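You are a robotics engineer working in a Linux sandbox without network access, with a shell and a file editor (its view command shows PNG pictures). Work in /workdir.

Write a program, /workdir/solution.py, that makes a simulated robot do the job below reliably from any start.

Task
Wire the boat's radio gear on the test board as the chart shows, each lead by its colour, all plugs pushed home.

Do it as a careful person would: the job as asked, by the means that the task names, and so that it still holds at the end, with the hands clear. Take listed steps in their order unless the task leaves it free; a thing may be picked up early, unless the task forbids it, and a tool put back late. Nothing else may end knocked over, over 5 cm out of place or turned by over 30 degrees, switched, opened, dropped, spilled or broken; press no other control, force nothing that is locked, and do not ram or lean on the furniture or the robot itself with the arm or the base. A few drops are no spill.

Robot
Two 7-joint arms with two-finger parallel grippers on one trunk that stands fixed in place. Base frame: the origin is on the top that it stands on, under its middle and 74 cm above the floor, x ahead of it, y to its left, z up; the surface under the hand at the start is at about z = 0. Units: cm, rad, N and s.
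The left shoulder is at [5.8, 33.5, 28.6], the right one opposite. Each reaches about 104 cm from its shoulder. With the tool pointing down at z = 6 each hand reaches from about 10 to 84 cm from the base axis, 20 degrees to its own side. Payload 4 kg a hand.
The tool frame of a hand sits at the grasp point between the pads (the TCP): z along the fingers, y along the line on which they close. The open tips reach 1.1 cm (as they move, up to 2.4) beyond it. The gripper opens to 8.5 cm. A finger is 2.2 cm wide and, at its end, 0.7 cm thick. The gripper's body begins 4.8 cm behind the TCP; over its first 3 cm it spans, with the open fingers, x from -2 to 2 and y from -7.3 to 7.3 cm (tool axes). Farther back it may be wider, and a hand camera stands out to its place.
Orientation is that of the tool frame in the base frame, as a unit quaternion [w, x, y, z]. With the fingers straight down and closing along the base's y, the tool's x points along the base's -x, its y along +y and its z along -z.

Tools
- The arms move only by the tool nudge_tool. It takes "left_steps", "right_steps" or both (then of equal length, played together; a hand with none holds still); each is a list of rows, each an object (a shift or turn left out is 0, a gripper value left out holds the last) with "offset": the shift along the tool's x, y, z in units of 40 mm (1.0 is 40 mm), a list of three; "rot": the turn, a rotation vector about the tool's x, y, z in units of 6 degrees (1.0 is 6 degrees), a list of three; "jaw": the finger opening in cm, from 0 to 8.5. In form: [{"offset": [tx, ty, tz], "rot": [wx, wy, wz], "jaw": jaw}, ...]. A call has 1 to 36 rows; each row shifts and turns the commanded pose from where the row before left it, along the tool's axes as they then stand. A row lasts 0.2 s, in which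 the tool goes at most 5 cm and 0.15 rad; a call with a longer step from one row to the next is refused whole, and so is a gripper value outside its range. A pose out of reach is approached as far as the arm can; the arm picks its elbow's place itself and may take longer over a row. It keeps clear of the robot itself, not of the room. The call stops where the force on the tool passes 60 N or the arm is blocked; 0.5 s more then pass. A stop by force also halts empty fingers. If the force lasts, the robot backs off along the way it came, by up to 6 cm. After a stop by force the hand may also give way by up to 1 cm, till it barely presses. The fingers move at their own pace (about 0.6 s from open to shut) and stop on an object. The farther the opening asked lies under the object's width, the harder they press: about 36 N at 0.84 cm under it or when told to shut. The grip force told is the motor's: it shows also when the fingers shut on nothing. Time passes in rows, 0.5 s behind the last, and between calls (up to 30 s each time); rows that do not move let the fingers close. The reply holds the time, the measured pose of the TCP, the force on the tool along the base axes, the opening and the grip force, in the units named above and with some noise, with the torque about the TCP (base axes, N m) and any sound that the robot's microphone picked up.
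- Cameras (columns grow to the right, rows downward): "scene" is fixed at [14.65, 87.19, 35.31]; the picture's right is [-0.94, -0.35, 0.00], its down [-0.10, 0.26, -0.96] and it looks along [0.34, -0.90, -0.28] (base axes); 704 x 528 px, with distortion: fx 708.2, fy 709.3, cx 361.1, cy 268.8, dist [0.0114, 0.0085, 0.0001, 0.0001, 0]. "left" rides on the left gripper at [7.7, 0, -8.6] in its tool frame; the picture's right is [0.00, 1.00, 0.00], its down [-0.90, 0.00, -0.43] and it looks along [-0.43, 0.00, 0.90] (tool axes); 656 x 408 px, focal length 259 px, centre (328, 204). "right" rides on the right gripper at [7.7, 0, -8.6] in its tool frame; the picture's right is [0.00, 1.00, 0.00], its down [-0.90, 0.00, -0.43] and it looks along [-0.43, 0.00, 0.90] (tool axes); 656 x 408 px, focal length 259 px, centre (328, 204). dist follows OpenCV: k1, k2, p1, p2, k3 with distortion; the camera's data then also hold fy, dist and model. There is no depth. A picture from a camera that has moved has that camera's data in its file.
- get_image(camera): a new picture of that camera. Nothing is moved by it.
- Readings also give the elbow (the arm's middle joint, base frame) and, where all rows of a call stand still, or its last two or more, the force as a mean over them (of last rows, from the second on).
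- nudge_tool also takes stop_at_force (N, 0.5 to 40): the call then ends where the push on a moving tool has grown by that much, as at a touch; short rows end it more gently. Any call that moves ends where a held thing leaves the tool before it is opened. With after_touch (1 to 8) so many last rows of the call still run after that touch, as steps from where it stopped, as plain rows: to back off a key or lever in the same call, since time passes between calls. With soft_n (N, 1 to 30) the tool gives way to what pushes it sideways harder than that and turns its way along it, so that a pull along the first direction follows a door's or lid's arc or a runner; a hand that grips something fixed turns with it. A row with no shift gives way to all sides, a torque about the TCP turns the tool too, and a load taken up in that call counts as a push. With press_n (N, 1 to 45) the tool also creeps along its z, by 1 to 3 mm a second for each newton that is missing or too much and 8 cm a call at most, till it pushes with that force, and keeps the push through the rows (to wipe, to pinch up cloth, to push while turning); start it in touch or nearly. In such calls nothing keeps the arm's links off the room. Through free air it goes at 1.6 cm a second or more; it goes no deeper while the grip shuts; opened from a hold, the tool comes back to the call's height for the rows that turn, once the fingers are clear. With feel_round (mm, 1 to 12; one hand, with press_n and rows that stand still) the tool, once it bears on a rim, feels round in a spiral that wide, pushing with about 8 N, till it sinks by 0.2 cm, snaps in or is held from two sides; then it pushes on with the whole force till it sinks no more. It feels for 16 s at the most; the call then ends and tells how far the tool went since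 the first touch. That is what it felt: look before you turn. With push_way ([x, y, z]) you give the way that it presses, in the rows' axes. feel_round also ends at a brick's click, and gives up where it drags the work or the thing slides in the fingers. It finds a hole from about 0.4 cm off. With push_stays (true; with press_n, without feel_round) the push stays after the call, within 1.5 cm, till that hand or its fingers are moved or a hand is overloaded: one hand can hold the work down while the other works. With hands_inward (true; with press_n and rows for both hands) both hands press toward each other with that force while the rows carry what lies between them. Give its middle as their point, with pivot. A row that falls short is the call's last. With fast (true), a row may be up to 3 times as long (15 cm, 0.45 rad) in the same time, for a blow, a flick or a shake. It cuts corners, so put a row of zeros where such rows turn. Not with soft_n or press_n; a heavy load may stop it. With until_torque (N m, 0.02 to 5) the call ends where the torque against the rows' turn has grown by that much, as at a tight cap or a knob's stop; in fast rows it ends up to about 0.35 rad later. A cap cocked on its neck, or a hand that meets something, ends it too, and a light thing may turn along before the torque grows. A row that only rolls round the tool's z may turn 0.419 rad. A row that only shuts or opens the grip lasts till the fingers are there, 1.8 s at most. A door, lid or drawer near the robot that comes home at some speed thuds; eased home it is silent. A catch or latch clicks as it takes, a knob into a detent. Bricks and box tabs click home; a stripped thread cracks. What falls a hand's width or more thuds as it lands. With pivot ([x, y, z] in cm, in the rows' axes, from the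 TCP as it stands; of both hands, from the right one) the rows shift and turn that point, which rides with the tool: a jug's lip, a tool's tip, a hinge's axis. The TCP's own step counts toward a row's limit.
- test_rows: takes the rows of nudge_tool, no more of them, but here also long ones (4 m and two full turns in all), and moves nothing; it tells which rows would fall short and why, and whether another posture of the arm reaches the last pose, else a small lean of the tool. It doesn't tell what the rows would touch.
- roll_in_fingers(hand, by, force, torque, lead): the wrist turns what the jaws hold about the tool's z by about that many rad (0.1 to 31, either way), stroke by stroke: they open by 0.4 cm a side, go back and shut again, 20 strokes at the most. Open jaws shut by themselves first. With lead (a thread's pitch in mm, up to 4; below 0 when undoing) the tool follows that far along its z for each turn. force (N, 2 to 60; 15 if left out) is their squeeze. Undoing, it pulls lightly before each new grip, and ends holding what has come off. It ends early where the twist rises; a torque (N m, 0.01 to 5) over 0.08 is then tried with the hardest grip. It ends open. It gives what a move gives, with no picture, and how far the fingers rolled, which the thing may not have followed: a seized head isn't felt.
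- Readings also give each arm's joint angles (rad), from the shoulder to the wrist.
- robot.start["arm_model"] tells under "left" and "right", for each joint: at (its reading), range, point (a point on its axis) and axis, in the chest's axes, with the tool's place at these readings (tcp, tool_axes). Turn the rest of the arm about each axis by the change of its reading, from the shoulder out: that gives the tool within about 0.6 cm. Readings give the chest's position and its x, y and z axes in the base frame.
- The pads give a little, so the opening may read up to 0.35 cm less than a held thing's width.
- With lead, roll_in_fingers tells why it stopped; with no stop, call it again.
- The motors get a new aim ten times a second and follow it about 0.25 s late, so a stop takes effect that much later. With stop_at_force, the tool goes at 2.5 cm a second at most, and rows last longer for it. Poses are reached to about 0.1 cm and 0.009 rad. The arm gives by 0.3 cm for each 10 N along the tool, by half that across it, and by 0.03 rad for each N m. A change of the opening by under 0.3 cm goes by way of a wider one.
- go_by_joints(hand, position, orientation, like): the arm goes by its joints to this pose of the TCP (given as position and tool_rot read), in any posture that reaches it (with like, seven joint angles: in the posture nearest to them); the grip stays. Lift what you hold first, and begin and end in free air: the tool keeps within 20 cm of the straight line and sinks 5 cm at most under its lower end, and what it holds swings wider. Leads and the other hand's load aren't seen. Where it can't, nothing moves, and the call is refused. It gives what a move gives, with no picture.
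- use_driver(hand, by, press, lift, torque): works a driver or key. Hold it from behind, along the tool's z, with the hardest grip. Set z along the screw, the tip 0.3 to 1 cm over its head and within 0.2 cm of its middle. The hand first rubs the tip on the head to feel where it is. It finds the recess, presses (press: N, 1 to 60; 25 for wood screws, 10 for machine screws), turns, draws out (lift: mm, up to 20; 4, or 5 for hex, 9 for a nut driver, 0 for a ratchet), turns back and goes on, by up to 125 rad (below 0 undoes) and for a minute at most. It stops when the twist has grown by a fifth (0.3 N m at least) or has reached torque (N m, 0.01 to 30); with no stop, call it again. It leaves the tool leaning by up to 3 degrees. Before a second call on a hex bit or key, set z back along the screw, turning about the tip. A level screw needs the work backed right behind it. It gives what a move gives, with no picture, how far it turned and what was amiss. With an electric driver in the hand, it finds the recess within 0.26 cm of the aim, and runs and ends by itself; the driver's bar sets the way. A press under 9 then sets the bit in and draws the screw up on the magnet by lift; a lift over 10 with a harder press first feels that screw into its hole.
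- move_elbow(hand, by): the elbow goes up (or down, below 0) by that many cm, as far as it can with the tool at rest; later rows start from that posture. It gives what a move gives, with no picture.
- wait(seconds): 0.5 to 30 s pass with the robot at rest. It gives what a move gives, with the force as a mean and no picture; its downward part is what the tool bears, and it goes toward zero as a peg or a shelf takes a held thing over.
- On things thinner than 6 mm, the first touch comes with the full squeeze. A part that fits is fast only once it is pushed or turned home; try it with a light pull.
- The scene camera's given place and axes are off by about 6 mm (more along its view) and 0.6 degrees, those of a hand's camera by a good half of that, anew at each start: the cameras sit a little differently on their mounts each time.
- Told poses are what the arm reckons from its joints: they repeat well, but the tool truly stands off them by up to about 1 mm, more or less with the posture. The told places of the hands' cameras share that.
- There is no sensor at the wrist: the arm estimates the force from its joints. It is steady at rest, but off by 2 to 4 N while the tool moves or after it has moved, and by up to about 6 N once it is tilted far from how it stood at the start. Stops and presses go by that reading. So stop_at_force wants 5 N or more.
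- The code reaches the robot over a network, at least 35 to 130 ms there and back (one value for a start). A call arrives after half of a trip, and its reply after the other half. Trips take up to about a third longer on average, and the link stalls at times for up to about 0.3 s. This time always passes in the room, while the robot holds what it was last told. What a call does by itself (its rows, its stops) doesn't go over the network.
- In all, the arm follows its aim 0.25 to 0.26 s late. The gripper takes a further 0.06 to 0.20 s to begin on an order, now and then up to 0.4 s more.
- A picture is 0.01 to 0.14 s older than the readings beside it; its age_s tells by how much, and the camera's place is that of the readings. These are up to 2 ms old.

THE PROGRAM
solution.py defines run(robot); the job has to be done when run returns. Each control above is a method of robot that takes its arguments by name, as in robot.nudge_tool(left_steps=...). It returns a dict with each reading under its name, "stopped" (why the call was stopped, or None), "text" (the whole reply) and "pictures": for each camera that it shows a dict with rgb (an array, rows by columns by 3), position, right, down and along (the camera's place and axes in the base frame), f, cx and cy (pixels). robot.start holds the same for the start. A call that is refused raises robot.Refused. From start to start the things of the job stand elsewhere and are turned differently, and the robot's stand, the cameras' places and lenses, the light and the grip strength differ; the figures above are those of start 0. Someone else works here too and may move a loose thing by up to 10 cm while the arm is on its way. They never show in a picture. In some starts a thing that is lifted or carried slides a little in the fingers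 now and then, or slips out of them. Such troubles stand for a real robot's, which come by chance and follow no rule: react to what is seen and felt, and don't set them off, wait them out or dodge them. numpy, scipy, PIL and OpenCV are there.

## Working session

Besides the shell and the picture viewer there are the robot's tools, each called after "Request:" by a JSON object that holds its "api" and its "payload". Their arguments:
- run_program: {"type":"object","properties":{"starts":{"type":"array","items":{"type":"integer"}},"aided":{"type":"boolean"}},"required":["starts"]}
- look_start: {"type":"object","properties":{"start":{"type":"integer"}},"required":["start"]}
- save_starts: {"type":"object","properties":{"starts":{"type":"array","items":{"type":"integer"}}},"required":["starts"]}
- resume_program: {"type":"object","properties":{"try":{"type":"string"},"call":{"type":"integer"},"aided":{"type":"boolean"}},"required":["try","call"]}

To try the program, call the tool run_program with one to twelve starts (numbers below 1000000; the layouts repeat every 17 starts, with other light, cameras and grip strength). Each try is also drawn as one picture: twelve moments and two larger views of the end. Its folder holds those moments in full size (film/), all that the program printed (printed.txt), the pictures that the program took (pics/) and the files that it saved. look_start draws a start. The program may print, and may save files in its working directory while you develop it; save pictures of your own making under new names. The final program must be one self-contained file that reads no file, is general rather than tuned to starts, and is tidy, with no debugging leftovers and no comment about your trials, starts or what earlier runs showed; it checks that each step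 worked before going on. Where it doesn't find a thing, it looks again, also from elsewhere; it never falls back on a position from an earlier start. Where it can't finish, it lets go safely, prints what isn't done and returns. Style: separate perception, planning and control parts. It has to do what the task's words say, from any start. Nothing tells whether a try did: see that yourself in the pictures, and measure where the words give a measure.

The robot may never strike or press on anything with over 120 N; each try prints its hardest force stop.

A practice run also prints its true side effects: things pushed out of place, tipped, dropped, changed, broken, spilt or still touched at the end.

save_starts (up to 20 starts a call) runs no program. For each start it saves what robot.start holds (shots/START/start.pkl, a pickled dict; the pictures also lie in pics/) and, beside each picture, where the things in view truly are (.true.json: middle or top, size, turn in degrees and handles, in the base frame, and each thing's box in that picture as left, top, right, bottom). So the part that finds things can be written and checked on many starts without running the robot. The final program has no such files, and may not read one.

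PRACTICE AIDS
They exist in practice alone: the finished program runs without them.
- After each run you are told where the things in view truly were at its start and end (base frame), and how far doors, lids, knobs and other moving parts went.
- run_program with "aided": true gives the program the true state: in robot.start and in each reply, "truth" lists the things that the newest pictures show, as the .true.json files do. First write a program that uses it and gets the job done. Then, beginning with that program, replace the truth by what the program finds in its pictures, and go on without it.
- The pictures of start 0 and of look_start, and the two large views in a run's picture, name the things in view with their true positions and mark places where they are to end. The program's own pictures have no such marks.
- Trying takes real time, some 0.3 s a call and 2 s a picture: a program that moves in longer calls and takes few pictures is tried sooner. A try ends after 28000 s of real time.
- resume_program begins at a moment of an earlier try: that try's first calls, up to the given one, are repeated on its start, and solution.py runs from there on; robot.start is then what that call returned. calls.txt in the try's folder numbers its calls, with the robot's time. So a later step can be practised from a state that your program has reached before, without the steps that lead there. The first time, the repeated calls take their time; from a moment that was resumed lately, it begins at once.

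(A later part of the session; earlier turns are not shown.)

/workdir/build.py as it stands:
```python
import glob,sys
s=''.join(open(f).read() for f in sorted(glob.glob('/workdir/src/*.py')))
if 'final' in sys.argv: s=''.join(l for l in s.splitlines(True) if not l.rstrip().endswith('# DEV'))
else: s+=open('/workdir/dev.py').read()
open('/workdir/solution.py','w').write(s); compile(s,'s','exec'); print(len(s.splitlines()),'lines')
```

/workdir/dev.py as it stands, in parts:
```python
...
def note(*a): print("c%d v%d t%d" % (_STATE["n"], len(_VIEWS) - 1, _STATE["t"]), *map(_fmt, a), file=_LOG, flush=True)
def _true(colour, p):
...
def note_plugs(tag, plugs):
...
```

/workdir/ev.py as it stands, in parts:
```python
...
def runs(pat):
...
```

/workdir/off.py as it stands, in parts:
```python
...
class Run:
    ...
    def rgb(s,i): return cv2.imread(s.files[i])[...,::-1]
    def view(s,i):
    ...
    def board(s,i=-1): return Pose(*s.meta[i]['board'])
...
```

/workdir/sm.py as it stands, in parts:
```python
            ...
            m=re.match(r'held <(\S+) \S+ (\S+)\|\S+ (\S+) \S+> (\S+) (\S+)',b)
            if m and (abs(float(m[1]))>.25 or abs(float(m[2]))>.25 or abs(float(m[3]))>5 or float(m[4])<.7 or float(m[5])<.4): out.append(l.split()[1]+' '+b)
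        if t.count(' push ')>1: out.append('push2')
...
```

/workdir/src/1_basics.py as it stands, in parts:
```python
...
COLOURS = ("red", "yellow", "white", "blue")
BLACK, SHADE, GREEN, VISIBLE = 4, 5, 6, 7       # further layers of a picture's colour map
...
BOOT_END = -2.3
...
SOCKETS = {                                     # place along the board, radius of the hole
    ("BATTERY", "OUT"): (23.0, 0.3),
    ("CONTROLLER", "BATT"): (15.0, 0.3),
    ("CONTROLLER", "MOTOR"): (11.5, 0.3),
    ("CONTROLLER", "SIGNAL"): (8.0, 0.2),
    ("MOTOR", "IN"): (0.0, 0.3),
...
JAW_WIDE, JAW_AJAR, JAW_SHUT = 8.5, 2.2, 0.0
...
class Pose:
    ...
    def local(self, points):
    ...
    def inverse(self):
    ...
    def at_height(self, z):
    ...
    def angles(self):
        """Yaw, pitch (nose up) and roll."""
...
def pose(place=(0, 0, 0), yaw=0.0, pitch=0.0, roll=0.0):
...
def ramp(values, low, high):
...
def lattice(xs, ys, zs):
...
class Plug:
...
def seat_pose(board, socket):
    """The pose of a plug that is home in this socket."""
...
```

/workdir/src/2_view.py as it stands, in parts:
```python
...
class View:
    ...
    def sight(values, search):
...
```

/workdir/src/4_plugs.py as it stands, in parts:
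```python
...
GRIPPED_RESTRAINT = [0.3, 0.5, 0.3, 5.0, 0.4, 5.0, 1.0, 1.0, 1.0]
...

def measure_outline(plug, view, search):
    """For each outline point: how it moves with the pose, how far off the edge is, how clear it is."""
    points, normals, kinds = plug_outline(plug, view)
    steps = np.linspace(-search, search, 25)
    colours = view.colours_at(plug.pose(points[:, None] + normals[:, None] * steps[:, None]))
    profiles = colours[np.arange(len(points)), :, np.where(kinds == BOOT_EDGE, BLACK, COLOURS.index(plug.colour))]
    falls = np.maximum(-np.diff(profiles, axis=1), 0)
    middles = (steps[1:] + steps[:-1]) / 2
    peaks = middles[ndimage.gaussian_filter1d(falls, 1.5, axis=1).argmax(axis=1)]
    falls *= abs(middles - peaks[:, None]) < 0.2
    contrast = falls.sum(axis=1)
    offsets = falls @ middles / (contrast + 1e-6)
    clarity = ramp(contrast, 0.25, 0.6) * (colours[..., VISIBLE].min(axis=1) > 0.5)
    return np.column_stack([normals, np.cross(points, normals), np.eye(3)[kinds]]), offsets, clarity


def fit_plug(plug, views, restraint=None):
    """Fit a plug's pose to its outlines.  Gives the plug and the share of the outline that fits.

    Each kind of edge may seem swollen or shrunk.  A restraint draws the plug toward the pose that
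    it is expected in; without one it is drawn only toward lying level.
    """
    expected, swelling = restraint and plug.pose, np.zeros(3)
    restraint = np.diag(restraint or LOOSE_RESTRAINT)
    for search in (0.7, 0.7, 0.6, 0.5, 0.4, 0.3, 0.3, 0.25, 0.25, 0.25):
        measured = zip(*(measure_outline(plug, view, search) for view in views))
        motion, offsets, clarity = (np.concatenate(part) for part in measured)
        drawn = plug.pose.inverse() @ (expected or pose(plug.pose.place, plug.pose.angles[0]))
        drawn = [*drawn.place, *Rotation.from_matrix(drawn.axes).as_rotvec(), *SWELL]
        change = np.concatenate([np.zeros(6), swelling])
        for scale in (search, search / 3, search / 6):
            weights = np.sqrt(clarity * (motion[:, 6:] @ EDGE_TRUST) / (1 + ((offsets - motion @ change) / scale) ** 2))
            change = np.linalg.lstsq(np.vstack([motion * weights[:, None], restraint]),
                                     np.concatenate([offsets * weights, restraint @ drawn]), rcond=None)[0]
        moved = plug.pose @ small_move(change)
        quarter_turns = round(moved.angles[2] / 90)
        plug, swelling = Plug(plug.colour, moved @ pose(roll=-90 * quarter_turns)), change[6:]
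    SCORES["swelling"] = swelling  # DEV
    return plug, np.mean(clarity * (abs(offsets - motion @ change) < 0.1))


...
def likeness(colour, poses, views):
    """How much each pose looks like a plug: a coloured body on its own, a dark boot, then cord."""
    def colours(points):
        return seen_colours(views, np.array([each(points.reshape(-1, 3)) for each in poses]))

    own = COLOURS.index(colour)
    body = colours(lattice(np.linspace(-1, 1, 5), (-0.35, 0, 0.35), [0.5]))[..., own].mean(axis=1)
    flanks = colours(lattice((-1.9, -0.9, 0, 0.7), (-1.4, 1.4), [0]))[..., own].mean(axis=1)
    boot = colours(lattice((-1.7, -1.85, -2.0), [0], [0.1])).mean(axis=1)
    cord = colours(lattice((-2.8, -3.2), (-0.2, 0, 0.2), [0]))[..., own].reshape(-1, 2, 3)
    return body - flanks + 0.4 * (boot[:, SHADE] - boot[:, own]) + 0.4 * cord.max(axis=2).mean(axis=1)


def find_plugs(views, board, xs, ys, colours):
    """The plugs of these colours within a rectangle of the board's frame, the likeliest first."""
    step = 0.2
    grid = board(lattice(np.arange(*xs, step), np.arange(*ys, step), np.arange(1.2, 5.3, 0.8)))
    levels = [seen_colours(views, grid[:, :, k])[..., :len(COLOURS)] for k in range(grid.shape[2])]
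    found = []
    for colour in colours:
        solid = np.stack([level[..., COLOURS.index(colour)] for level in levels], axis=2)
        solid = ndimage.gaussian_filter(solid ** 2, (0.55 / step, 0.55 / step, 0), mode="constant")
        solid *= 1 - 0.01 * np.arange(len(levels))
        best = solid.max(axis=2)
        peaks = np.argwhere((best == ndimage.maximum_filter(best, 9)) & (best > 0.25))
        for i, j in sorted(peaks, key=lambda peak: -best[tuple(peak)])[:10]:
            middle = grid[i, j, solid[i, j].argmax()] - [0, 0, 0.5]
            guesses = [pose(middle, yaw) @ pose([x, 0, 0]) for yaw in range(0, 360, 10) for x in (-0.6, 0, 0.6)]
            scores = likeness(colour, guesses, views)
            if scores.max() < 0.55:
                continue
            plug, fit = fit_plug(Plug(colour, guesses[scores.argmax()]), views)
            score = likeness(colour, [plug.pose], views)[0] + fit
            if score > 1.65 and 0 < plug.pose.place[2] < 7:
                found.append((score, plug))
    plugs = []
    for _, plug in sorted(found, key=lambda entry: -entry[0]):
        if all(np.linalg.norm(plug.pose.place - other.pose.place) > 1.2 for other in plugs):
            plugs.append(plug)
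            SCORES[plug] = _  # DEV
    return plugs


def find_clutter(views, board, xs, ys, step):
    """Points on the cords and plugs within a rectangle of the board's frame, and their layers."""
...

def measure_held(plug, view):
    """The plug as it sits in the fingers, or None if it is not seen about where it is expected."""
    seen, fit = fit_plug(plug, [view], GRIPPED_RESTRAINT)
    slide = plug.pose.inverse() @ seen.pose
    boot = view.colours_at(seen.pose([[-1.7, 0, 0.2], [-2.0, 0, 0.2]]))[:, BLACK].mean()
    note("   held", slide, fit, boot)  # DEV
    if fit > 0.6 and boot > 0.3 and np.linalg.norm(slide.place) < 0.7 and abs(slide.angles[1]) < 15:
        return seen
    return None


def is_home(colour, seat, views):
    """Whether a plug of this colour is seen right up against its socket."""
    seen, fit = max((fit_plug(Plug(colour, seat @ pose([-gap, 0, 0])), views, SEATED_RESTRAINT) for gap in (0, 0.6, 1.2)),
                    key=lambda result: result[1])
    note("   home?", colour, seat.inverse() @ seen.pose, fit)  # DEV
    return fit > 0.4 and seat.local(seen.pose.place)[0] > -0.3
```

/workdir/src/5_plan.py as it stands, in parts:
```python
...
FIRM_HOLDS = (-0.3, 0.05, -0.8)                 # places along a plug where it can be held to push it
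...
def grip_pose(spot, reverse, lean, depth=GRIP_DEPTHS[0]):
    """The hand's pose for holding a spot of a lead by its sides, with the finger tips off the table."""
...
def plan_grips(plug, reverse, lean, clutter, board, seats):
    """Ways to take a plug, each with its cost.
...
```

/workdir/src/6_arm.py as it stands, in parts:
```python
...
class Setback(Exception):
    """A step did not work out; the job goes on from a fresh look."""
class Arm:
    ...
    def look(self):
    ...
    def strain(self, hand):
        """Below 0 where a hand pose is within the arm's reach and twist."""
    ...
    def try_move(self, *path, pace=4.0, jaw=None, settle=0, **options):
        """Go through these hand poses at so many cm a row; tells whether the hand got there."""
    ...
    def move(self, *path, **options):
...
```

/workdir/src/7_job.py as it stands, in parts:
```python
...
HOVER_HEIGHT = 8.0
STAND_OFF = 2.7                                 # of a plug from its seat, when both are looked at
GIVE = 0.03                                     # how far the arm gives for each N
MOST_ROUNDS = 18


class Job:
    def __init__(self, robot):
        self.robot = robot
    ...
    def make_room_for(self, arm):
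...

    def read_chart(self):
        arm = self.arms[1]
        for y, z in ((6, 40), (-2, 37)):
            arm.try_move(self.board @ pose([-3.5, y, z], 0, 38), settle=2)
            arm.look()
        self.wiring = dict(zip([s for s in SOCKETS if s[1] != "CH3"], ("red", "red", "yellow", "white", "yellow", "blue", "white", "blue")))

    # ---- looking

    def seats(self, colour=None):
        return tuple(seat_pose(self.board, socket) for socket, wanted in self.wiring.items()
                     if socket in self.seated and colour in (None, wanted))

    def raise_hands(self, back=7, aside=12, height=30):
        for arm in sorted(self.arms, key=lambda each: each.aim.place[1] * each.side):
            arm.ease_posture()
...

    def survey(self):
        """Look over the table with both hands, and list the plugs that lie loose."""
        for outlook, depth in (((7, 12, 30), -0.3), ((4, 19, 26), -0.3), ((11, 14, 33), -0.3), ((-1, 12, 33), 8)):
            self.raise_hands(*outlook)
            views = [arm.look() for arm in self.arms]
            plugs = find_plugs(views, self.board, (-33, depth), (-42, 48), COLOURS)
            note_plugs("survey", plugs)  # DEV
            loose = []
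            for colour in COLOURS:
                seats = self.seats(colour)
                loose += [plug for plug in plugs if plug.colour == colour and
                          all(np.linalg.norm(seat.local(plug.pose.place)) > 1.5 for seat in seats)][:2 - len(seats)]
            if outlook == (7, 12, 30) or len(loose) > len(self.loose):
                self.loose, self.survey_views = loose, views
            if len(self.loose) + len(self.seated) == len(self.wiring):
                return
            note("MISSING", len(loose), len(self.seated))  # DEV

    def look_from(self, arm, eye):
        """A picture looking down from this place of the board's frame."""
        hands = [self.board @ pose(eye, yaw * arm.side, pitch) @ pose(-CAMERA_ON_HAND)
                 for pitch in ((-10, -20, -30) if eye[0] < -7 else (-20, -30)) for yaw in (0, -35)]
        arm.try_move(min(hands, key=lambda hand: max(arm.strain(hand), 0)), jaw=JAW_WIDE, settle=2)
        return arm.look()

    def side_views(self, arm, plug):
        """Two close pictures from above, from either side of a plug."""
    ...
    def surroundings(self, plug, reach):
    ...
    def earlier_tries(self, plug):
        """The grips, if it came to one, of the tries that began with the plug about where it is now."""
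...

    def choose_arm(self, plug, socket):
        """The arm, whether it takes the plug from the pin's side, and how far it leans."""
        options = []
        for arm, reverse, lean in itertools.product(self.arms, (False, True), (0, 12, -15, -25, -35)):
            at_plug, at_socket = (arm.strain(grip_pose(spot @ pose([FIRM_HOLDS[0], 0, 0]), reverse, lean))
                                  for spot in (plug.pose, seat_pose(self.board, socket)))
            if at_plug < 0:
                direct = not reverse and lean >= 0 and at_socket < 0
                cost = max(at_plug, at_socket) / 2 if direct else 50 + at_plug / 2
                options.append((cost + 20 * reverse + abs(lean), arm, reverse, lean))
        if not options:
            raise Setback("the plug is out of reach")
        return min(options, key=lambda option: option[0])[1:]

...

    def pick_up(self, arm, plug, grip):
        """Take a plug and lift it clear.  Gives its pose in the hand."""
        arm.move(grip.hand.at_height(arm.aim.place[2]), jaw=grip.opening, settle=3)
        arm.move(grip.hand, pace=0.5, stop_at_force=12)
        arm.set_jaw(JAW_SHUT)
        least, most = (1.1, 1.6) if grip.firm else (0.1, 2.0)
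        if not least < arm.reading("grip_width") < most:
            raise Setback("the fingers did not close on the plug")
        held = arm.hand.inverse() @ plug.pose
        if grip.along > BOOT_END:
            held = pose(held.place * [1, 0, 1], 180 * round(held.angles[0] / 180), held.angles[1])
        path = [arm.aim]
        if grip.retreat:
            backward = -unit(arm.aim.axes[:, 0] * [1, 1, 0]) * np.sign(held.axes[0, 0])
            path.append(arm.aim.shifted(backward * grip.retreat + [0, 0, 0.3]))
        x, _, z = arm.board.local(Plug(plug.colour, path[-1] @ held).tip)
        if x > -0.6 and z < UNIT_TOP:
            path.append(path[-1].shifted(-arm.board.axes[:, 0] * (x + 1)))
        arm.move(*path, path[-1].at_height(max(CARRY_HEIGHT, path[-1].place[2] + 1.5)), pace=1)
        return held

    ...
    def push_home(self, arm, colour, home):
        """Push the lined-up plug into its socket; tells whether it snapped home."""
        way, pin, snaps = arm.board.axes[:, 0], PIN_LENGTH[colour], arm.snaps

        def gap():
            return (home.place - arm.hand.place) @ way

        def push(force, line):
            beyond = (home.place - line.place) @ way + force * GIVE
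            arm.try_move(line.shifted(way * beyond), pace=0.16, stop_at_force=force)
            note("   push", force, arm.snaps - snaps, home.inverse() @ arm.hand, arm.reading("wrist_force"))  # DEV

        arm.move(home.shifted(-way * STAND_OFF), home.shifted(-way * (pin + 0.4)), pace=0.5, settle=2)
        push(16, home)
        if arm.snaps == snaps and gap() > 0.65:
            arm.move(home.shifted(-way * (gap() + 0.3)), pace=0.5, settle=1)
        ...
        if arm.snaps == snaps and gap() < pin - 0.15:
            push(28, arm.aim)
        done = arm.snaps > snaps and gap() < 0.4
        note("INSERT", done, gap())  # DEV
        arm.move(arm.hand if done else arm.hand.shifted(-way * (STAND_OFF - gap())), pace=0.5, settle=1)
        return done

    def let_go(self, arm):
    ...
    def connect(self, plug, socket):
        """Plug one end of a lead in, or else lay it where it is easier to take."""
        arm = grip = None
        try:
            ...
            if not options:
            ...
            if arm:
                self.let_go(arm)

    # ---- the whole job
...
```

```bash
cd /workdir && cat > t2.py <<'E'
from ev import *
W=dict(zip([s for s in SOCKETS if s[1] != "CH3"], ("red", "red", "yellow", "white", "yellow", "blue", "white", "blue")))
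for r in runs('008*'):
    v=r.view(14+12*r.dir.endswith('3')); v.rgb=(cv2.GaussianBlur(v.rgb,(0,0),0.9)+np.random.normal(0,5,v.rgb.shape)).astype(np.float32)
    off.SCORES.clear(); w=read_chart(v,r.board()); print(w==W,np.array(off.SCORES['chart'])[[8,10],1],end=' ')
E
python3 t2.py
python3 - <<'E'
s=open('src/4_plugs.py').read()
s=s.replace('''    clarity = ramp(contrast, 0.25, 0.6) * (colours[..., VISIBLE].min(axis=1) > 0.5)
    return np.column_stack([normals, np.cross(points, normals), np.eye(3)[kinds]]), offsets, clarity
''','''    hidden = 1 - colours[..., VISIBLE] + other_colours(colours, plug.colour) * (abs(steps) < 0.2)
    motion = np.column_stack([normals, np.cross(points, normals), np.eye(3)[kinds]])
    return motion, offsets, ramp(contrast, 0.25, 0.6), hidden.max(axis=1) < 0.75
''')
s=s.replace('''def measure_outline(plug, view, search):
    """For each outline point: how it moves with the pose, how far off the edge is, how clear it is."""''','''def other_colours(colours, colour):
    return colours[..., :len(COLOURS)].sum(axis=-1) - colours[..., COLOURS.index(colour)]


def measure_outline(plug, view, search):
    """For each outline point: its motion with the pose, the edge's offset and clarity, and if it is in sight."""''')
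s=s.replace("motion, offsets, clarity = (np.concatenate(part) for part in measured)","motion, offsets, clarity, in_sight = (np.concatenate(part) for part in measured)\n        clarity *= in_sight")
s=s.replace("return plug, np.mean(clarity * (abs(offsets - motion @ change) < 0.1))","return plug, clarity @ (abs(offsets - motion @ change) < 0.1) / max(in_sight.sum(), 0.7 * len(in_sight))")
s=s.replace('''    body = colours(lattice(np.linspace(-1, 1, 5), (-0.35, 0, 0.35), [0.5]))[..., own].mean(axis=1)
''','''    body = colours(lattice(np.linspace(-1, 1, 5), (-0.35, 0, 0.35), [0.5])).mean(axis=1)
    body = body[:, own] / np.maximum(1 - 0.8 * other_colours(body, colour), 0.55)
''')
s=s.replace("def find_plugs(views, board, xs, ys, colours):","def find_plugs(views, board, xs, ys, colours, lenient):")
s=s.replace("if score > 1.65 and 0 <","if score > (1.3 if lenient else 1.65) and -0.3 <").replace("(best > 0.25))","(best > 0.17))")
a=s.index('def measure_held'); b=s.index('def is_home')
s=s[:a]+'''def measure_held(plug, view):
    """The plug as it sits in the fingers, or None if it is gone or has slid too far to be measured well."""
    seen, fit = fit_plug(plug, [view], GRIPPED_RESTRAINT)
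    slide = plug.pose.inverse() @ seen.pose
    size = max(np.linalg.norm(slide.place) / 0.55, abs(slide.angles[1]) / 11)
    note("   held", slide, fit, size)  # DEV
    if size > 1 or fit < (0.35 if plug.colour == "white" else 0.65):
        return None
    share = 0.5 + 0.5 * ramp(size, 0.25, 0.5)   # a small slide may as well be an error of this picture
    return Plug(plug.colour, plug.pose @ pose(slide.place * [share, 1, share], pitch=slide.angles[1] * share))


'''+s[b:]
open('src/4_plugs.py','w').write(s)

s=open('src/7_job.py').read()
a=s.index('    def read_chart'); b=s.index('    # ---- looking')
s=s[:a]+'''    def read_chart(self):
        for outlook, arm in itertools.product(((-2, 6, 38), (3, 1, 35), (3, 11, 35), (-7, 6, 41)), self.arms[::-1]):
            self.make_room_for(arm)
            arm.try_move(self.board @ pose(outlook, 0, 38), jaw=JAW_WIDE, settle=2)
            self.wiring = read_chart(arm.look(), self.board) or {}
            note("chart", np.array(SCORES.pop("chart")).T)  # DEV
            if self.wiring:
                return
        raise Setback("the chart could not be read")

'''+s[b:]
a=s.index('    def survey'); b=s.index('    def look_from')
s=s[:a]+'''    def survey(self):
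        """Look over the table with both hands, from more places if need be, and list the loose plugs."""
        self.loose = []
        for count, (outlook, depth) in enumerate(OUTLOOKS):
            self.raise_hands(*outlook)
            views = [arm.look() for arm in self.arms]
            plugs = find_plugs(views, self.board, (-33, depth), (-42, 48), COLOURS, lenient=count in (3, 5))
            note_plugs("survey", plugs)  # DEV
            loose = []
            for colour in COLOURS:
                seats = self.seats(colour)
                loose += [plug for plug in plugs if plug.colour == colour and
                          all(np.linalg.norm(seat.local(plug.pose.place)) > 1.5 for seat in seats)][:2 - len(seats)]
            if len(loose) > len(self.loose):
                self.loose, self.survey_views = loose, views
            if len(self.loose) + len(self.seated) == len(self.wiring) or (self.loose and count):
                return
            note("MISSING", len(loose), len(self.seated))  # DEV

'''+s[b:]
s=s.replace('''MOST_ROUNDS = 18
''','''MOST_ROUNDS = 18
OUTLOOKS = (                                    # the hands' (back, aside, height), and how far over the board to search
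    ((7, 12, 30), -0.3), ((4, 19, 26), -0.3), ((11, 14, 33), -0.3),
    ((1, 15, 27), -0.3), ((-1, 12, 33), 8.0), ((5, 26, 34), -0.3))
''')
s=s.replace("((-10, -20, -30) if eye[0] < -7 else (-20, -30))","((-10, -20, -30, 5) if eye[0] < -7 else (-20, -30))")
s=s.replace("GIVE = 0.03                                     # how far the arm gives for each N\n","OVERSHOOT = 1.5                                 # aimed beyond a seat, so that the force ends the push\n")
s=s.replace("+ force * GIVE","+ OVERSHOOT")
s=s.replace("push(16, home)","push(18, home)").replace("push(28, arm.aim)","push(30, arm.aim)")
s=s.replace('''        note("INSERT", done, gap())  # DEV
''','''        note("INSERT", done, gap())  # DEV
        arm.look(); note_plugs("pushed", [Plug(colour, arm.hand @ pose([0, 0, -1.8]))])  # DEV
''')
# measure: re-choose the way of holding after the close look
a=s.index('    def choose_arm'); b=s.index('    def pick_up')
s=s[:a]+'''    def choose_arm(self, arms, plug, socket):
        """The arm, whether it takes the plug from the pin's side, and how far it leans."""
        options = []
        for arm, reverse, lean in itertools.product(arms, (False, True), (0, 12, -15, -25, -35)):
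            at_plug, at_socket = (arm.strain(grip_pose(spot @ pose([FIRM_HOLDS[0], 0, 0]), reverse, lean))
                                  for spot in (plug.pose, seat_pose(self.board, socket)))
            direct = not reverse and lean >= 0 and at_socket < 0
            cost = max(at_plug, at_socket) / 2 if direct else 50 + at_plug / 2
            options.append((cost + 20 * reverse + abs(lean) + 100 * max(at_plug, 0), arm, reverse, lean))
        return min(options, key=lambda option: option[0])[1:]

    def measure(self, arm, plug, socket):
        """Measure a plug from close by, ending over it.  Gives the plug and the ways to take it."""
        again = bool(self.earlier_tries(plug))
        views = self.side_views(arm, plug)
        nearby = [each for each in find_plugs(views, self.board, *self.surroundings(plug, 4), [plug.colour], again)
                  if all(np.linalg.norm(seat.local(each.pose.place)) > 1 for seat in self.seats())]
        note_plugs("close", nearby)  # DEV
        if not nearby:
            raise Setback("the plug is no longer where it was seen")
        plug = min(nearby, key=lambda each: max(np.linalg.norm(each.pose.place - plug.pose.place), 1.5))
        _, reverse, lean = self.choose_arm([arm], plug, socket)
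        hover = grip_pose(plug.pose, reverse, lean)
        arm.move(hover.at_height(max(HOVER_HEIGHT, hover.place[2] + 3)), settle=2)
        views.append(arm.look())
        if likeness(plug.colour, [plug.pose], views[-1:])[0] < 0.4 and not again:
            raise Setback("the plug has moved")
        plug, _ = fit_plug(plug, views)
        SCORES[plug] = _; note_plugs("fine", [plug])  # DEV
        clutter = find_clutter(views, self.board, *self.surroundings(plug, 11), 0.15)
        return plug, plan_grips(plug, reverse, lean, clutter, arm.board, self.seats())

'''+s[b:]
a=s.index('        arm = grip = None'); b=s.index('            if not options:\n                raise Setback("there is no room')
s=s[:a]+'''        arm, grip = self.choose_arm(self.arms, plug, socket)[0], None
        note("STEP", plug.colour, plug.pose, socket, arm.name, *self.choose_arm(self.arms, plug, socket)[1:])  # DEV
        try:
            self.make_room_for(arm)
            measured, options = self.measure(arm, plug, socket)
            tried = [each.along for each in self.earlier_tries(plug) if each]
            options = [(cost + 0.6 * sum(abs(along - each.along) < 0.7 for along in tried) + max(arm.strain(each.hand), 0), each)
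                       for cost, each in options]
'''+s[b:]
s=s.replace('''            if arm:
                self.let_go(arm)''','''            self.let_go(arm)''')
open('src/7_job.py','w').write(s)
E
sed -i 's/or float(m\[4\])<.7 or float(m\[5\])<.4)/or float(m[4])<.45 or float(m[5])>.6)/' sm.py
cat > ts.py <<'E'
"""survey detection statistics on recorded runs"""
from ev import *
T=[];F=[];miss=0
for r in runs(sys.argv[1]):
    idx=sorted({int(l.split()[1][1:]) for l in open(r.dir+'/log.txt') if ' survey ' in l})[::int(sys.argv[2])]
    for i in idx:
        P=find_plugs([r.view(i-1),r.view(i)],r.board(),(-33,float(sys.argv[3])),(-42,48),COLOURS,True)
        tr={(t['name'],tuple(t['centre'])):t for k in (i-1,i) for t in r.meta[k]['truth'] if 'plug' in t['name']}
        off._STATE['truth']=list(tr.values()); n=0
        for p in P:
            t=off._true(p.colour,p.pose); good=t and np.linalg.norm(t[0])<1.3
            seated=p.pose.place[2]>2.2 and r.board().local(p.pose.place)[0]>-2
            if good and not seated:
                n+=1; T.append(off.SCORES[p])
            elif not good: F.append((round(off.SCORES[p],2),r.dir[-2:],i,p.colour,p.pose.place.round()))
        m=sum(not(t['centre'][2]>2.6 and r.board().local(t['centre'])[0]>-2) for t in tr.values())-n
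        if m: print('miss',r.dir[-2:],i,m)
print(len(T),np.sort(T)[:8]); print(sorted(F,key=lambda f:-f[0])[:8])
E
python3 ts.py '008*' 2 -0.3; python3 th.py | tail -4; python3 build.py
```

```text
True [0.04 0.1 ] True [0.05 0.16] True [0.08 0.15] True [0.06 0.15] True [0.1  0.13] True [0.07 0.14] True [0.1  0.11] True [0.09 0.14] 315 [1.75 1.77 1.83 1.93 1.95 2.03 2.05 2.16]
[(np.float64(1.82), 't3', 76, 'white', array([40., -4.,  2.])), (np.float64(1.81), 't3', 52, 'white', array([40., -4.,  2.])), (np.float64(1.78), '10', 28, 'white', array([ 40., -14.,   2.])), (np.float64(1.78), 't8', 110, 'white', array([39., 10.,  4.])), (np.float64(1.77), '10', 63, 'white', array([ 40., -14.,   2.])), (np.float64(1.76), 't9', 88, 'yellow', array([35.,  4.,  2.])), (np.float64(1.76), 't9', 111, 'yellow', array([35.,  4.,  2.])), (np.float64(1.74), '10', 75, 'white', array([ 40., -14.,   2.]))]
0 0 r rej 0.00 rms x,tipz,pitch [0.07 0.1  1.41]; y rej 0.00 rms x,tipz,pitch [0.07 0.07 0.97]; w rej 0.00 rms x,tipz,pitch [0.07 0.08 1.12]; b rej 0.00 rms x,tipz,pitch [0.09 0.12 1.37];
0.2 4 r rej 0.00 rms x,tipz,pitch [0.11 0.14 1.77]; y rej 0.00 rms x,tipz,pitch [0.11 0.1  1.35]; w rej 0.00 rms x,tipz,pitch [0.11 0.1  1.61]; b rej 0.00 rms x,tipz,pitch [0.11 0.14 1.88];
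0.5 10 r rej 0.08 rms x,tipz,pitch [0.21 0.21 2.27]; y rej 0.08 rms x,tipz,pitch [0.19 0.17 2.36]; w rej 0.15 rms x,tipz,pitch [0.21 0.19 2.48]; b rej 0.18 rms x,tipz,pitch [0.23 0.18 3.07];
1.2 30 r rej 0.78 rms x,tipz,pitch [0.54 0.63 9.77]; y rej 0.75 rms x,tipz,pitch [0.55 0.44 6.8 ]; w rej 0.64 rms x,tipz,pitch [ 0.58  0.7  13.13]; b rej 0.79 rms x,tipz,pitch [0.6  0.53 8.42];
1263 lines
```

```bash
cd /workdir && python3 - <<'E'
s=open('src/4_plugs.py').read()
s=s.replace("(-0.35, 0, 0.35), [0.5])).mean(axis=1)","(-0.45, -0.15, 0.15, 0.45), [0.5])).mean(axis=1)")
s=s.replace("    return body - flanks + 0.4 * (boot[:, SHADE] - boot[:, own]) + 0.4 * cord.max(axis=2).mean(axis=1)",
"    behind, ahead = cord.max(axis=3).mean(axis=2).T\n    return 1.5 * body - 0.5 - flanks + 0.4 * (boot[:, SHADE] - boot[:, own]) + 0.4 * behind - 0.3 * ahead")
s=s.replace("cord = colours(lattice((-2.8, -3.2), (-0.2, 0, 0.2), [0]))[..., own].reshape(-1, 2, 3)","cord = colours(lattice((-2.8, -3.2, 3.0, 3.5), (-0.3, 0, 0.3), [0]))[..., own].reshape(-1, 2, 2, 3)")
s=s.replace("if scores.max() < 0.55:","if scores.max() < 0.4:")
open('src/4_plugs.py','w').write(s)
E
python3 ts.py '008*' 2 -0.3;  python3 ts.py '008*' 8 8; python3 build.py
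```

```text
miss t8 99 -1
316 [1.34 1.59 1.59 1.69 1.77 1.95 1.97 2.03]
[(np.float64(1.65), 't9', 64, 'yellow', array([28., 26.,  0.])), (np.float64(1.63), 't9', 28, 'yellow', array([28., 26.,  0.])), (np.float64(1.62), 't9', 111, 'yellow', array([28., 15.,  0.])), (np.float64(1.61), 't8', 28, 'yellow', array([35., 33.,  1.])), (np.float64(1.58), 't9', 40, 'yellow', array([28., 26.,  0.])), (np.float64(1.57), 't9', 16, 'yellow', array([28., 26.,  0.])), (np.float64(1.57), 't9', 28, 'yellow', array([29., 17.,  1.])), (np.float64(1.57), 't9', 52, 'yellow', array([28., 26.,  1.]))]
miss 10 16 1
miss t9 64 1
108 [1.77 2.2  2.29 2.31 2.32 2.33 2.35 2.36]
[(np.float64(1.65), 't9', 64, 'yellow', array([28., 26.,  0.])), (np.float64(1.62), '10', 16, 'white', array([46., 22.,  4.])), (np.float64(1.62), 't9', 111, 'yellow', array([28., 15.,  0.])), (np.float64(1.57), 't9', 16, 'yellow', array([28., 26.,  0.])), (np.float32(1.55), 't6', 16, 'white', array([41., -1.,  5.])), (np.float64(1.54), 't4', 52, 'white', array([46., 27.,  4.])), (np.float64(1.54), 't5', 16, 'white', array([40., 32.,  4.])), (np.float64(1.53), 't8', 16, 'yellow', array([35., 33.,  1.]))]
1264 lines
```

```bash
cd /workdir && python3 - <<'E'
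s=open('src/4_plugs.py').read()
s=s.replace("        if all(np.linalg.norm(plug.pose.place - other.pose.place) > 1.2 for other in plugs):","        if not any(overlap(plug, other) for other in plugs):")
s=s.replace('''def find_plugs(''','''def overlap(one, other):
    """Whether two finds claim the same body or the same boot."""
    spots = [[0, 0, 0], [BOOT_END + 0.5, 0, 0]]
    bodies, boots = np.linalg.norm(one.pose(spots) - other.pose(spots), axis=1)
    return bodies < 1.2 or (boots < 1.3 and one.colour == other.colour)


def find_plugs(''')
open('src/4_plugs.py','w').write(s)
E
python3 ts.py '008*' 2 -0.3 | sed 's/np.float64//g;s/array//g'; python3 build.py
```

```text
miss t8 99 -1
316 [1.34 1.59 1.59 1.69 1.77 1.95 1.97 2.03]
[((1.47), 't7', 52, 'white', ([40., -9.,  2.])), ((1.4), '10', 63, 'white', ([ 40., -14.,   2.])), ((1.38), 't3', 76, 'white', ([40., -4.,  2.])), ((1.35), '10', 75, 'white', ([ 40., -14.,   2.])), ((1.34), 't9', 100, 'blue', ([ 35., -29.,   3.])), ((1.32), 't9', 28, 'white', ([ 35., -19.,   2.]))]
1271 lines
```

Request:
{"api": "run_program", "payload": {"starts": [11,12,13,14,15,16,18,23,25,26], "aided": true}}

```text
start 11: the program ran to its end; ended at 498 s after 309 calls; force stops 0; side effects: none; picture: runs/009_start11/film.png
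truly, at the start (base frame, cm): red lead middle [19.4, 13.1, 0.4]; red plug middle [27.6, 19.9, 0.7], turned -76.0 degrees; red plug middle [29.8, 11.1, 0.7], turned -76.0 degrees; yellow lead middle [25.5, 21.6, 0.3]; yellow plug middle [35.4, 25.4, 0.7], turned -94.0 degrees; yellow plug middle [34.8, 16.4, 0.7], turned -94.0 degrees; white lead middle [21.5, -0.1, 0.3]; white plug middle [32.9, 2.4, 0.7], turned -108.0 degrees; white plug middle [29.1, -9.0, 0.7], turned -108.0 degrees; blue lead middle [19.0, -26.0, 0.3]; blue plug middle [25.9, -17.7, 0.7], turned -64.0 degrees; blue plug middle [29.9, -25.9, 0.7], turned -64.0 degrees; wiring chart middle [58.7, 9.4, 13.3], turned -91.0 degrees
truly, at the end (base frame, cm): red lead middle [30.6, 18.1, 1.7]; red plug middle [38.2, 17.0, 3.0], turned -90.0 degrees; red plug middle [38.2, 25.0, 3.0], turned -89.0 degrees; yellow lead middle [29.0, 8.7, 1.6]; yellow plug middle [38.2, 13.5, 3.0], turned -90.0 degrees; yellow plug middle [38.2, 2.0, 3.0], turned -91.0 degrees; white lead middle [29.2, 0.4, 1.4]; white plug middle [38.4, 10.0, 3.0], turned -89.0 degrees; white plug middle [38.4, -9.0, 3.0], turned -90.0 degrees; blue lead middle [29.0, -12.6, 1.5]; blue plug middle [38.4, -5.7, 3.0], turned -90.0 degrees; blue plug middle [38.4, -19.8, 3.0], turned -90.0 degrees; wiring chart middle [58.7, 9.4, 13.3], turned -91.0 degrees; lantern glazing middle [33.0, -42.5, 2.0], turned -90.0 degrees

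start 12: the program ran to its end; ended at 370 s after 238 calls; force stops 0; side effects: none; picture: runs/009_start12/film.png
truly, at the start (base frame, cm): red lead middle [24.6, 2.2, 0.3]; red plug middle [34.1, 6.9, 0.7], turned -89.0 degrees; red plug middle [34.3, -2.1, 0.7], turned -89.0 degrees; yellow lead middle [29.2, 17.5, 0.3]; yellow plug middle [38.5, 22.5, 0.7], turned -87.0 degrees; yellow plug middle [39.0, 13.5, 0.7], turned -87.0 degrees; white lead middle [24.9, -16.7, 0.3]; white plug middle [31.2, -6.8, 0.7], turned -64.0 degrees; white plug middle [36.5, -17.6, 0.7], turned -64.0 degrees; blue lead middle [27.2, -27.5, 0.3]; blue plug middle [38.0, -27.1, 0.7], turned -112.0 degrees; blue plug middle [34.6, -35.4, 0.7], turned -112.0 degrees; wiring chart middle [64.5, -3.7, 13.3], turned -89.0 degrees; lantern glazing middle [38.0, -52.5, 2.0], turned -90.0 degrees; chimney pot middle [46.0, -55.5, 0.9], turned -90.0 degrees; wide tower ring middle [28.0, -52.0, 1.6], turned -90.0 degrees
truly, at the end (base frame, cm): red lead middle [33.7, 11.0, 1.5]; red plug middle [43.2, 15.0, 3.0], turned -90.0 degrees; red plug middle [43.2, 7.0, 3.0], turned -90.0 degrees; yellow lead middle [35.2, -4.0, 1.8]; yellow plug middle [43.2, 3.5, 3.0], turned -90.0 degrees; yellow plug middle [43.2, -8.0, 3.0], turned 66.0 degrees; white lead middle [34.2, -9.5, 1.8]; white plug middle [43.4, 0.0, 3.0], turned -90.0 degrees; white plug middle [43.4, -19.0, 3.0], turned -90.0 degrees; blue lead middle [34.0, -22.6, 1.5]; blue plug middle [43.4, -15.7, 3.0], turned -90.0 degrees; blue plug middle [43.4, -29.8, 3.0], turned -90.0 degrees; wiring chart middle [64.5, -3.7, 13.3], turned -89.0 degrees; lantern glazing middle [38.0, -52.5, 2.0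], turned -90.0 degrees

start 13: the program ran to its end; ended at 473 s after 294 calls; force stops 0; side effects: none; picture: runs/009_start13/film.png
truly, at the start (base frame, cm): red lead middle [28.0, 1.8, 0.3]; red plug middle [37.0, 7.5, 0.7], turned -83.0 degrees; red plug middle [38.1, -1.4, 0.7], turned -83.0 degrees; yellow lead middle [28.4, 21.9, 0.3]; yellow plug middle [38.9, 22.9, 0.7], turned -110.0 degrees; yellow plug middle [35.9, 14.4, 0.7], turned -110.0 degrees; white lead middle [17.2, -5.0, 0.3]; white plug middle [27.2, 1.1, 0.7], turned -89.0 degrees; white plug middle [27.3, -10.9, 0.7], turned -89.0 degrees; blue lead middle [22.7, -22.8, 0.3]; blue plug middle [30.3, -15.2, 0.7], turned -69.0 degrees; blue plug middle [33.5, -23.6, 0.7], turned -69.0 degrees; lantern glazing middle [38.0, -52.5, 2.0], turned -90.0 degrees; wiring chart middle [63.9, -4.0, 13.3], turned -90.0 degrees; chimney pot middle [46.0, -55.5, 0.9], turned -90.0 degrees; wide tower ring middle [28.0, -52.0, 1.6], turned -90.0 degrees
truly, at the end (base frame, cm): red lead middle [33.8, 11.5, 1.6]; red plug middle [43.2, 15.0, 3.0], turned -90.0 degrees; red plug middle [43.2, 7.0, 3.0], turned -90.0 degrees; yellow lead middle [35.3, 0.4, 2.5]; yellow plug middle [42.9, 3.6, 2.9], turned -93.0 degrees; yellow plug middle [43.1, -7.9, 3.0], turned 78.0 degrees; white lead middle [34.4, -8.4, 1.7]; white plug middle [43.4, 0.0, 3.0], turned -90.0 degrees; white plug middle [43.4, -19.0, 3.0], turned -90.0 degrees; blue lead middle [34.0, -22.7, 1.5]; blue plug middle [43.4, -15.7, 3.0], turned -91.0 degrees; blue plug middle [43.4, -29.8, 3.0], turned -90.0 degrees; wiring chart middle [63.9, -4.0, 13.3], turned -90.0 degrees; lantern glazing middle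 [38.0, -52.5, 2.0], turned -90.0 degrees

start 14: the program ran to its end; ended at 701 s after 440 calls; force stops 0; side effects: none; picture: runs/009_start14/film.png
truly, at the start (base frame, cm): red lead middle [27.9, 18.4, 0.4]; red plug middle [38.5, 17.7, 0.7], turned -118.0 degrees; red plug middle [34.1, 9.8, 0.7], turned -119.0 degrees; yellow lead middle [28.6, 25.2, 0.4]; yellow plug middle [35.1, 33.5, 0.7], turned -62.0 degrees; yellow plug middle [39.3, 25.5, 0.7], turned -64.0 degrees; white lead middle [26.3, -2.3, 0.3]; white plug middle [36.7, 3.1, 0.7], turned -93.0 degrees; white plug middle [35.9, -8.9, 0.7], turned -93.0 degrees; blue lead middle [27.5, -17.8, 0.3]; blue plug middle [36.9, -12.5, 0.7], turned -85.0 degrees; blue plug middle [37.6, -21.4, 0.7], turned -85.0 degrees; wiring chart middle [64.0, 0.2, 13.3], turned -90.0 degrees
truly, at the end (base frame, cm): red lead middle [36.2, 19.2, 2.3]; red plug middle [43.2, 25.0, 3.0], turned -89.0 degrees; red plug middle [43.2, 17.0, 3.0], turned -91.0 degrees; yellow lead middle [35.1, 9.1, 1.7]; yellow plug middle [43.0, 13.4, 3.0], turned -87.0 degrees; yellow plug middle [43.1, 2.1, 3.0], turned 84.0 degrees; white lead middle [35.3, 4.3, 1.8]; white plug middle [34.6, 6.8, 1.3], turned 162.0 degrees; white plug middle [43.3, -9.0, 3.0], turned -91.0 degrees; blue lead middle [34.0, -12.7, 1.6]; blue plug middle [43.4, -5.7, 3.0], turned -90.0 degrees; blue plug middle [43.4, -19.8, 3.0], turned -90.0 degrees; wiring chart middle [64.0, 0.2, 13.3], turned -90.0 degrees; lantern glazing middle [38.0, -42.5, 2.0], turned -90.0 degrees
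Not done: the white lead is not home in CONTROLLER SIGNAL.

start 15: the program ran to its end; ended at 406 s after 243 calls; force stops 0; side effects: none; picture: runs/009_start15/film.png
truly, at the start (base frame, cm): red lead middle [30.4, 13.1, 0.3]; red plug middle [39.9, 17.8, 0.7], turned -89.0 degrees; red plug middle [40.1, 8.8, 0.7], turned -89.0 degrees; yellow lead middle [28.6, 28.0, 0.3]; yellow plug middle [38.3, 32.1, 0.7], turned -92.0 degrees; yellow plug middle [38.0, 23.1, 0.7], turned -92.0 degrees; white lead middle [18.9, 7.9, 0.3]; white plug middle [30.0, 11.7, 0.7], turned -101.0 degrees; white plug middle [27.6, 0.0, 0.7], turned -101.0 degrees; blue lead middle [24.9, -18.4, 0.3]; blue plug middle [33.9, -12.5, 0.7], turned -82.0 degrees; blue plug middle [35.2, -21.4, 0.7], turned -82.0 degrees; wiring chart middle [63.8, 10.5, 13.3], turned -89.0 degrees
truly, at the end (base frame, cm): red lead middle [33.8, 20.0, 1.8]; red plug middle [43.2, 25.0, 3.0], turned -90.0 degrees; red plug middle [43.2, 17.0, 3.0], turned -90.0 degrees; yellow lead middle [36.8, 9.3, 2.1]; yellow plug middle [43.1, 13.7, 3.0], turned -95.0 degrees; yellow plug middle [43.2, 2.0, 3.0], turned 16.0 degrees; white lead middle [34.2, 0.4, 1.5]; white plug middle [43.4, 10.0, 3.0], turned -90.0 degrees; white plug middle [43.4, -9.0, 3.0], turned -90.0 degrees; blue lead middle [34.0, -12.8, 1.5]; blue plug middle [43.4, -5.7, 3.0], turned -90.0 degrees; blue plug middle [43.4, -19.8, 3.0], turned -90.0 degrees; wiring chart middle [63.8, 10.5, 13.3], turned -89.0 degrees; lantern glazing middle [38.0, -42.5, 2.0], turned -90.0 degrees

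start 16: the program ran to its end; ended at 628 s after 386 calls; force stops 0; side effects: none; picture: runs/009_start16/film.png
truly, at the start (base frame, cm): red lead middle [25.0, 13.5, 0.3]; red plug middle [34.2, 18.9, 0.7], turned -85.0 degrees; red plug middle [35.0, 9.9, 0.7], turned -85.0 degrees; yellow lead middle [19.6, 18.0, 0.4]; yellow plug middle [28.9, 23.2, 0.7], turned -85.0 degrees; yellow plug middle [29.5, 14.2, 0.7], turned -86.0 degrees; white lead middle [20.6, -1.3, 0.3]; white plug middle [30.6, 4.8, 0.7], turned -90.0 degrees; white plug middle [30.7, -7.2, 0.7], turned -90.0 degrees; blue lead middle [26.2, -15.3, 0.3]; blue plug middle [36.7, -17.6, 0.7], turned -127.0 degrees; blue plug middle [31.4, -24.8, 0.7], turned -127.0 degrees; wiring chart middle [63.4, 1.3, 13.3], turned -89.0 degrees
truly, at the end (base frame, cm): red lead middle [33.9, 19.4, 1.7]; red plug middle [43.2, 25.0, 3.0], turned -89.0 degrees; red plug middle [43.2, 17.0, 3.0], turned -89.0 degrees; yellow lead middle [32.6, 10.6, 1.6]; yellow plug middle [43.1, 13.4, 3.0], turned -87.0 degrees; yellow plug middle [32.7, 3.5, 1.0], turned -136.0 degrees; white lead middle [34.2, 0.7, 1.4]; white plug middle [43.4, 10.0, 3.0], turned -90.0 degrees; white plug middle [43.4, -9.0, 3.0], turned -90.0 degrees; blue lead middle [34.0, -12.7, 1.5]; blue plug middle [43.4, -5.7, 3.0], turned -90.0 degrees; blue plug middle [43.4, -19.8, 3.0], turned -90.0 degrees; wiring chart middle [63.4, 1.3, 13.3], turned -89.0 degrees; lantern glazing middle [38.0, -42.5, 2.0], turned -90.0 degrees
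Not done: the yellow lead is not home in MOTOR IN.

start 18: the program ran to its end; ended at 402 s after 256 calls; force stops 0; side effects: none; picture: runs/009_start18/film.png
truly, at the start (base frame, cm): red lead middle [28.2, 14.7, 0.3]; red plug middle [38.6, 16.8, 0.7], turned -104.0 degrees; red plug middle [36.4, 8.0, 0.7], turned -104.0 degrees; yellow lead middle [27.6, 26.8, 0.3]; yellow plug middle [36.4, 32.6, 0.7], turned -82.0 degrees; yellow plug middle [37.7, 23.7, 0.7], turned -82.0 degrees; white lead middle [26.9, -2.7, 0.3]; white plug middle [36.9, 3.3, 0.7], turned -90.0 degrees; white plug middle [36.9, -8.7, 0.7], turned -90.0 degrees; blue lead middle [23.0, -20.9, 0.3]; blue plug middle [32.7, -16.0, 0.7], turned -88.0 degrees; blue plug middle [33.1, -25.0, 0.7], turned -88.0 degrees; wiring chart middle [64.0, 0.0, 13.3], turned -91.0 degrees; lantern glazing middle [38.0, -42.5, 2.0], turned -90.0 degrees
truly, at the end (base frame, cm): red lead middle [33.9, 19.4, 1.6]; red plug middle [43.2, 25.0, 3.0], turned -90.0 degrees; red plug middle [43.1, 16.7, 3.0], turned -80.0 degrees; yellow lead middle [33.9, 9.0, 2.2]; yellow plug middle [43.2, 13.5, 3.0], turned -90.0 degrees; yellow plug middle [43.2, 2.0, 3.0], turned -90.0 degrees; white lead middle [40.1, 5.8, 3.0]; white plug middle [43.4, 10.1, 3.0], turned -92.0 degrees; white plug middle [43.3, -8.9, 3.0], turned -93.0 degrees; blue lead middle [34.0, -12.8, 1.5]; blue plug middle [43.4, -5.7, 3.0], turned -90.0 degrees; blue plug middle [43.4, -19.8, 3.0], turned -90.0 degrees; wiring chart middle [64.0, 0.0, 13.3], turned -91.0 degrees; lantern glazing middle [38.0, -42.5, 2.0], turned -90.0 degrees

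start 23: the program ran to its end; ended at 373 s after 238 calls; force stops 0; side effects: none; picture: runs/009_start23/film.png
truly, at the start (base frame, cm): red lead middle [24.3, 10.5, 0.3]; red plug middle [34.1, 14.5, 0.7], turned -93.0 degrees; red plug middle [33.6, 5.5, 0.7], turned -93.0 degrees; yellow lead middle [12.5, 11.7, 0.3]; yellow plug middle [20.8, 18.2, 0.7], turned -77.0 degrees; yellow plug middle [22.9, 9.4, 0.7], turned -77.0 degrees; white lead middle [16.4, -4.0, 0.3]; white plug middle [27.8, -1.3, 0.7], turned -108.0 degrees; white plug middle [24.2, -12.8, 0.7], turned -107.0 degrees; blue lead middle [13.6, -18.3, 0.3]; blue plug middle [24.4, -19.3, 0.7], turned -120.0 degrees; blue plug middle [19.9, -27.1, 0.7], turned -120.0 degrees; wiring chart middle [58.6, 2.1, 13.3], turned -91.0 degrees; lantern glazing middle [33.0, -47.5, 2.0], turned -90.0 degrees; chimney pot middle [41.0, -50.5, 0.9], turned -90.0 degrees
truly, at the end (base frame, cm): red lead middle [28.7, 15.9, 1.5]; red plug middle [38.2, 20.0, 3.0], turned -90.0 degrees; red plug middle [38.1, 12.0, 3.0], turned -90.0 degrees; yellow lead middle [31.9, -0.7, 2.3]; yellow plug middle [38.2, 8.5, 3.0], turned -89.0 degrees; yellow plug middle [38.2, -3.0, 3.0], turned -90.0 degrees; white lead middle [29.2, -4.7, 1.5]; white plug middle [38.4, 5.0, 3.0], turned -90.0 degrees; white plug middle [38.4, -14.0, 3.0], turned -89.0 degrees; blue lead middle [29.0, -17.8, 1.5]; blue plug middle [38.4, -10.7, 3.0], turned -90.0 degrees; blue plug middle [38.4, -24.8, 3.0], turned -90.0 degrees; wiring chart middle [58.6, 2.1, 13.3], turned -91.0 degrees; lantern glazing middle [33.0, -47.5, 2.0], turned -90.0 degrees

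start 25: the program ran to its end; ended at 372 s after 238 calls; force stops 0; side effects: none; picture: runs/009_start25/film.png
truly, at the start (base frame, cm): red lead middle [25.9, 13.4, 0.3]; red plug middle [34.9, 18.9, 0.7], turned -84.0 degrees; red plug middle [35.9, 9.9, 0.7], turned -84.0 degrees; yellow lead middle [29.7, 28.3, 0.3]; yellow plug middle [38.3, 34.4, 0.7], turned -80.0 degrees; yellow plug middle [39.9, 25.6, 0.7], turned -80.0 degrees; white lead middle [18.7, -1.5, 0.3]; white plug middle [27.8, 5.8, 0.7], turned -82.0 degrees; white plug middle [29.4, -6.1, 0.7], turned -82.0 degrees; blue lead middle [22.5, -19.7, 0.3]; blue plug middle [29.3, -11.3, 0.7], turned -63.0 degrees; blue plug middle [33.4, -19.3, 0.7], turned -63.0 degrees; wiring chart middle [63.5, 5.1, 13.3], turned -92.0 degrees
truly, at the end (base frame, cm): red lead middle [33.7, 20.9, 1.5]; red plug middle [43.2, 25.0, 3.0], turned -90.0 degrees; red plug middle [43.2, 17.0, 3.0], turned -90.0 degrees; yellow lead middle [35.9, 6.3, 2.1]; yellow plug middle [43.2, 13.5, 3.0], turned -89.0 degrees; yellow plug middle [43.2, 2.0, 3.0], turned 29.0 degrees; white lead middle [34.3, 0.4, 1.3]; white plug middle [43.4, 10.0, 3.0], turned -90.0 degrees; white plug middle [43.4, -9.0, 3.0], turned -90.0 degrees; blue lead middle [34.0, -12.7, 1.5]; blue plug middle [43.4, -5.7, 3.0], turned -90.0 degrees; blue plug middle [43.4, -19.8, 3.0], turned -90.0 degrees; wiring chart middle [63.5, 5.1, 13.3], turned -92.0 degrees; lantern glazing middle [38.0, -42.5, 2.0], turned -90.0 degrees

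start 26: the program ran to its end; ended at 431 s after 260 calls; force stops 0; side effects: none; picture: runs/009_start26/film.png
truly, at the start (base frame, cm): red lead middle [23.6, -1.5, 0.6]; red plug middle [27.7, 8.7, 0.7], turned -46.0 degrees; red plug middle [33.4, 1.7, 0.7], turned -45.0 degrees; yellow lead middle [22.9, 20.9, 0.3]; yellow plug middle [31.9, 26.4, 0.7], turned -84.0 degrees; yellow plug middle [32.9, 17.5, 0.7], turned -84.0 degrees; white lead middle [21.8, -7.6, 0.3]; white plug middle [33.5, -8.6, 0.7], turned -125.0 degrees; white plug middle [26.4, -18.3, 0.7], turned -126.0 degrees; blue lead middle [20.3, -33.0, 0.3]; blue plug middle [29.9, -28.1, 0.7], turned -87.0 degrees; blue plug middle [30.3, -37.1, 0.7], turned -87.0 degrees; wiring chart middle [59.4, -0.8, 13.3], turned -91.0 degrees; chimney pot middle [41.0, -55.5, 0.9], turned -90.0 degrees; lantern glazing middle [33.0, -52.5, 2.0], turned -90.0 degrees
truly, at the end (base frame, cm): red lead middle [28.7, 10.8, 1.6]; red plug middle [38.2, 15.0, 3.0], turned -90.0 degrees; red plug middle [38.1, 7.0, 3.0], turned -90.0 degrees; yellow lead middle [31.1, -4.1, 2.2]; yellow plug middle [38.2, 3.5, 3.0], turned -89.0 degrees; yellow plug middle [38.2, -8.0, 3.0], turned 53.0 degrees; white lead middle [29.3, -9.6, 1.3]; white plug middle [38.4, 0.0, 3.0], turned -90.0 degrees; white plug middle [38.4, -19.0, 3.0], turned -90.0 degrees; blue lead middle [29.0, -22.7, 1.6]; blue plug middle [38.4, -15.7, 3.0], turned -90.0 degrees; blue plug middle [38.4, -29.8, 3.0], turned -90.0 degrees; wiring chart middle [59.4, -0.8, 13.3], turned -91.0 degrees; lantern glazing middle [33.0, -52.5, 2.0], turned -90.0 degrees
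```

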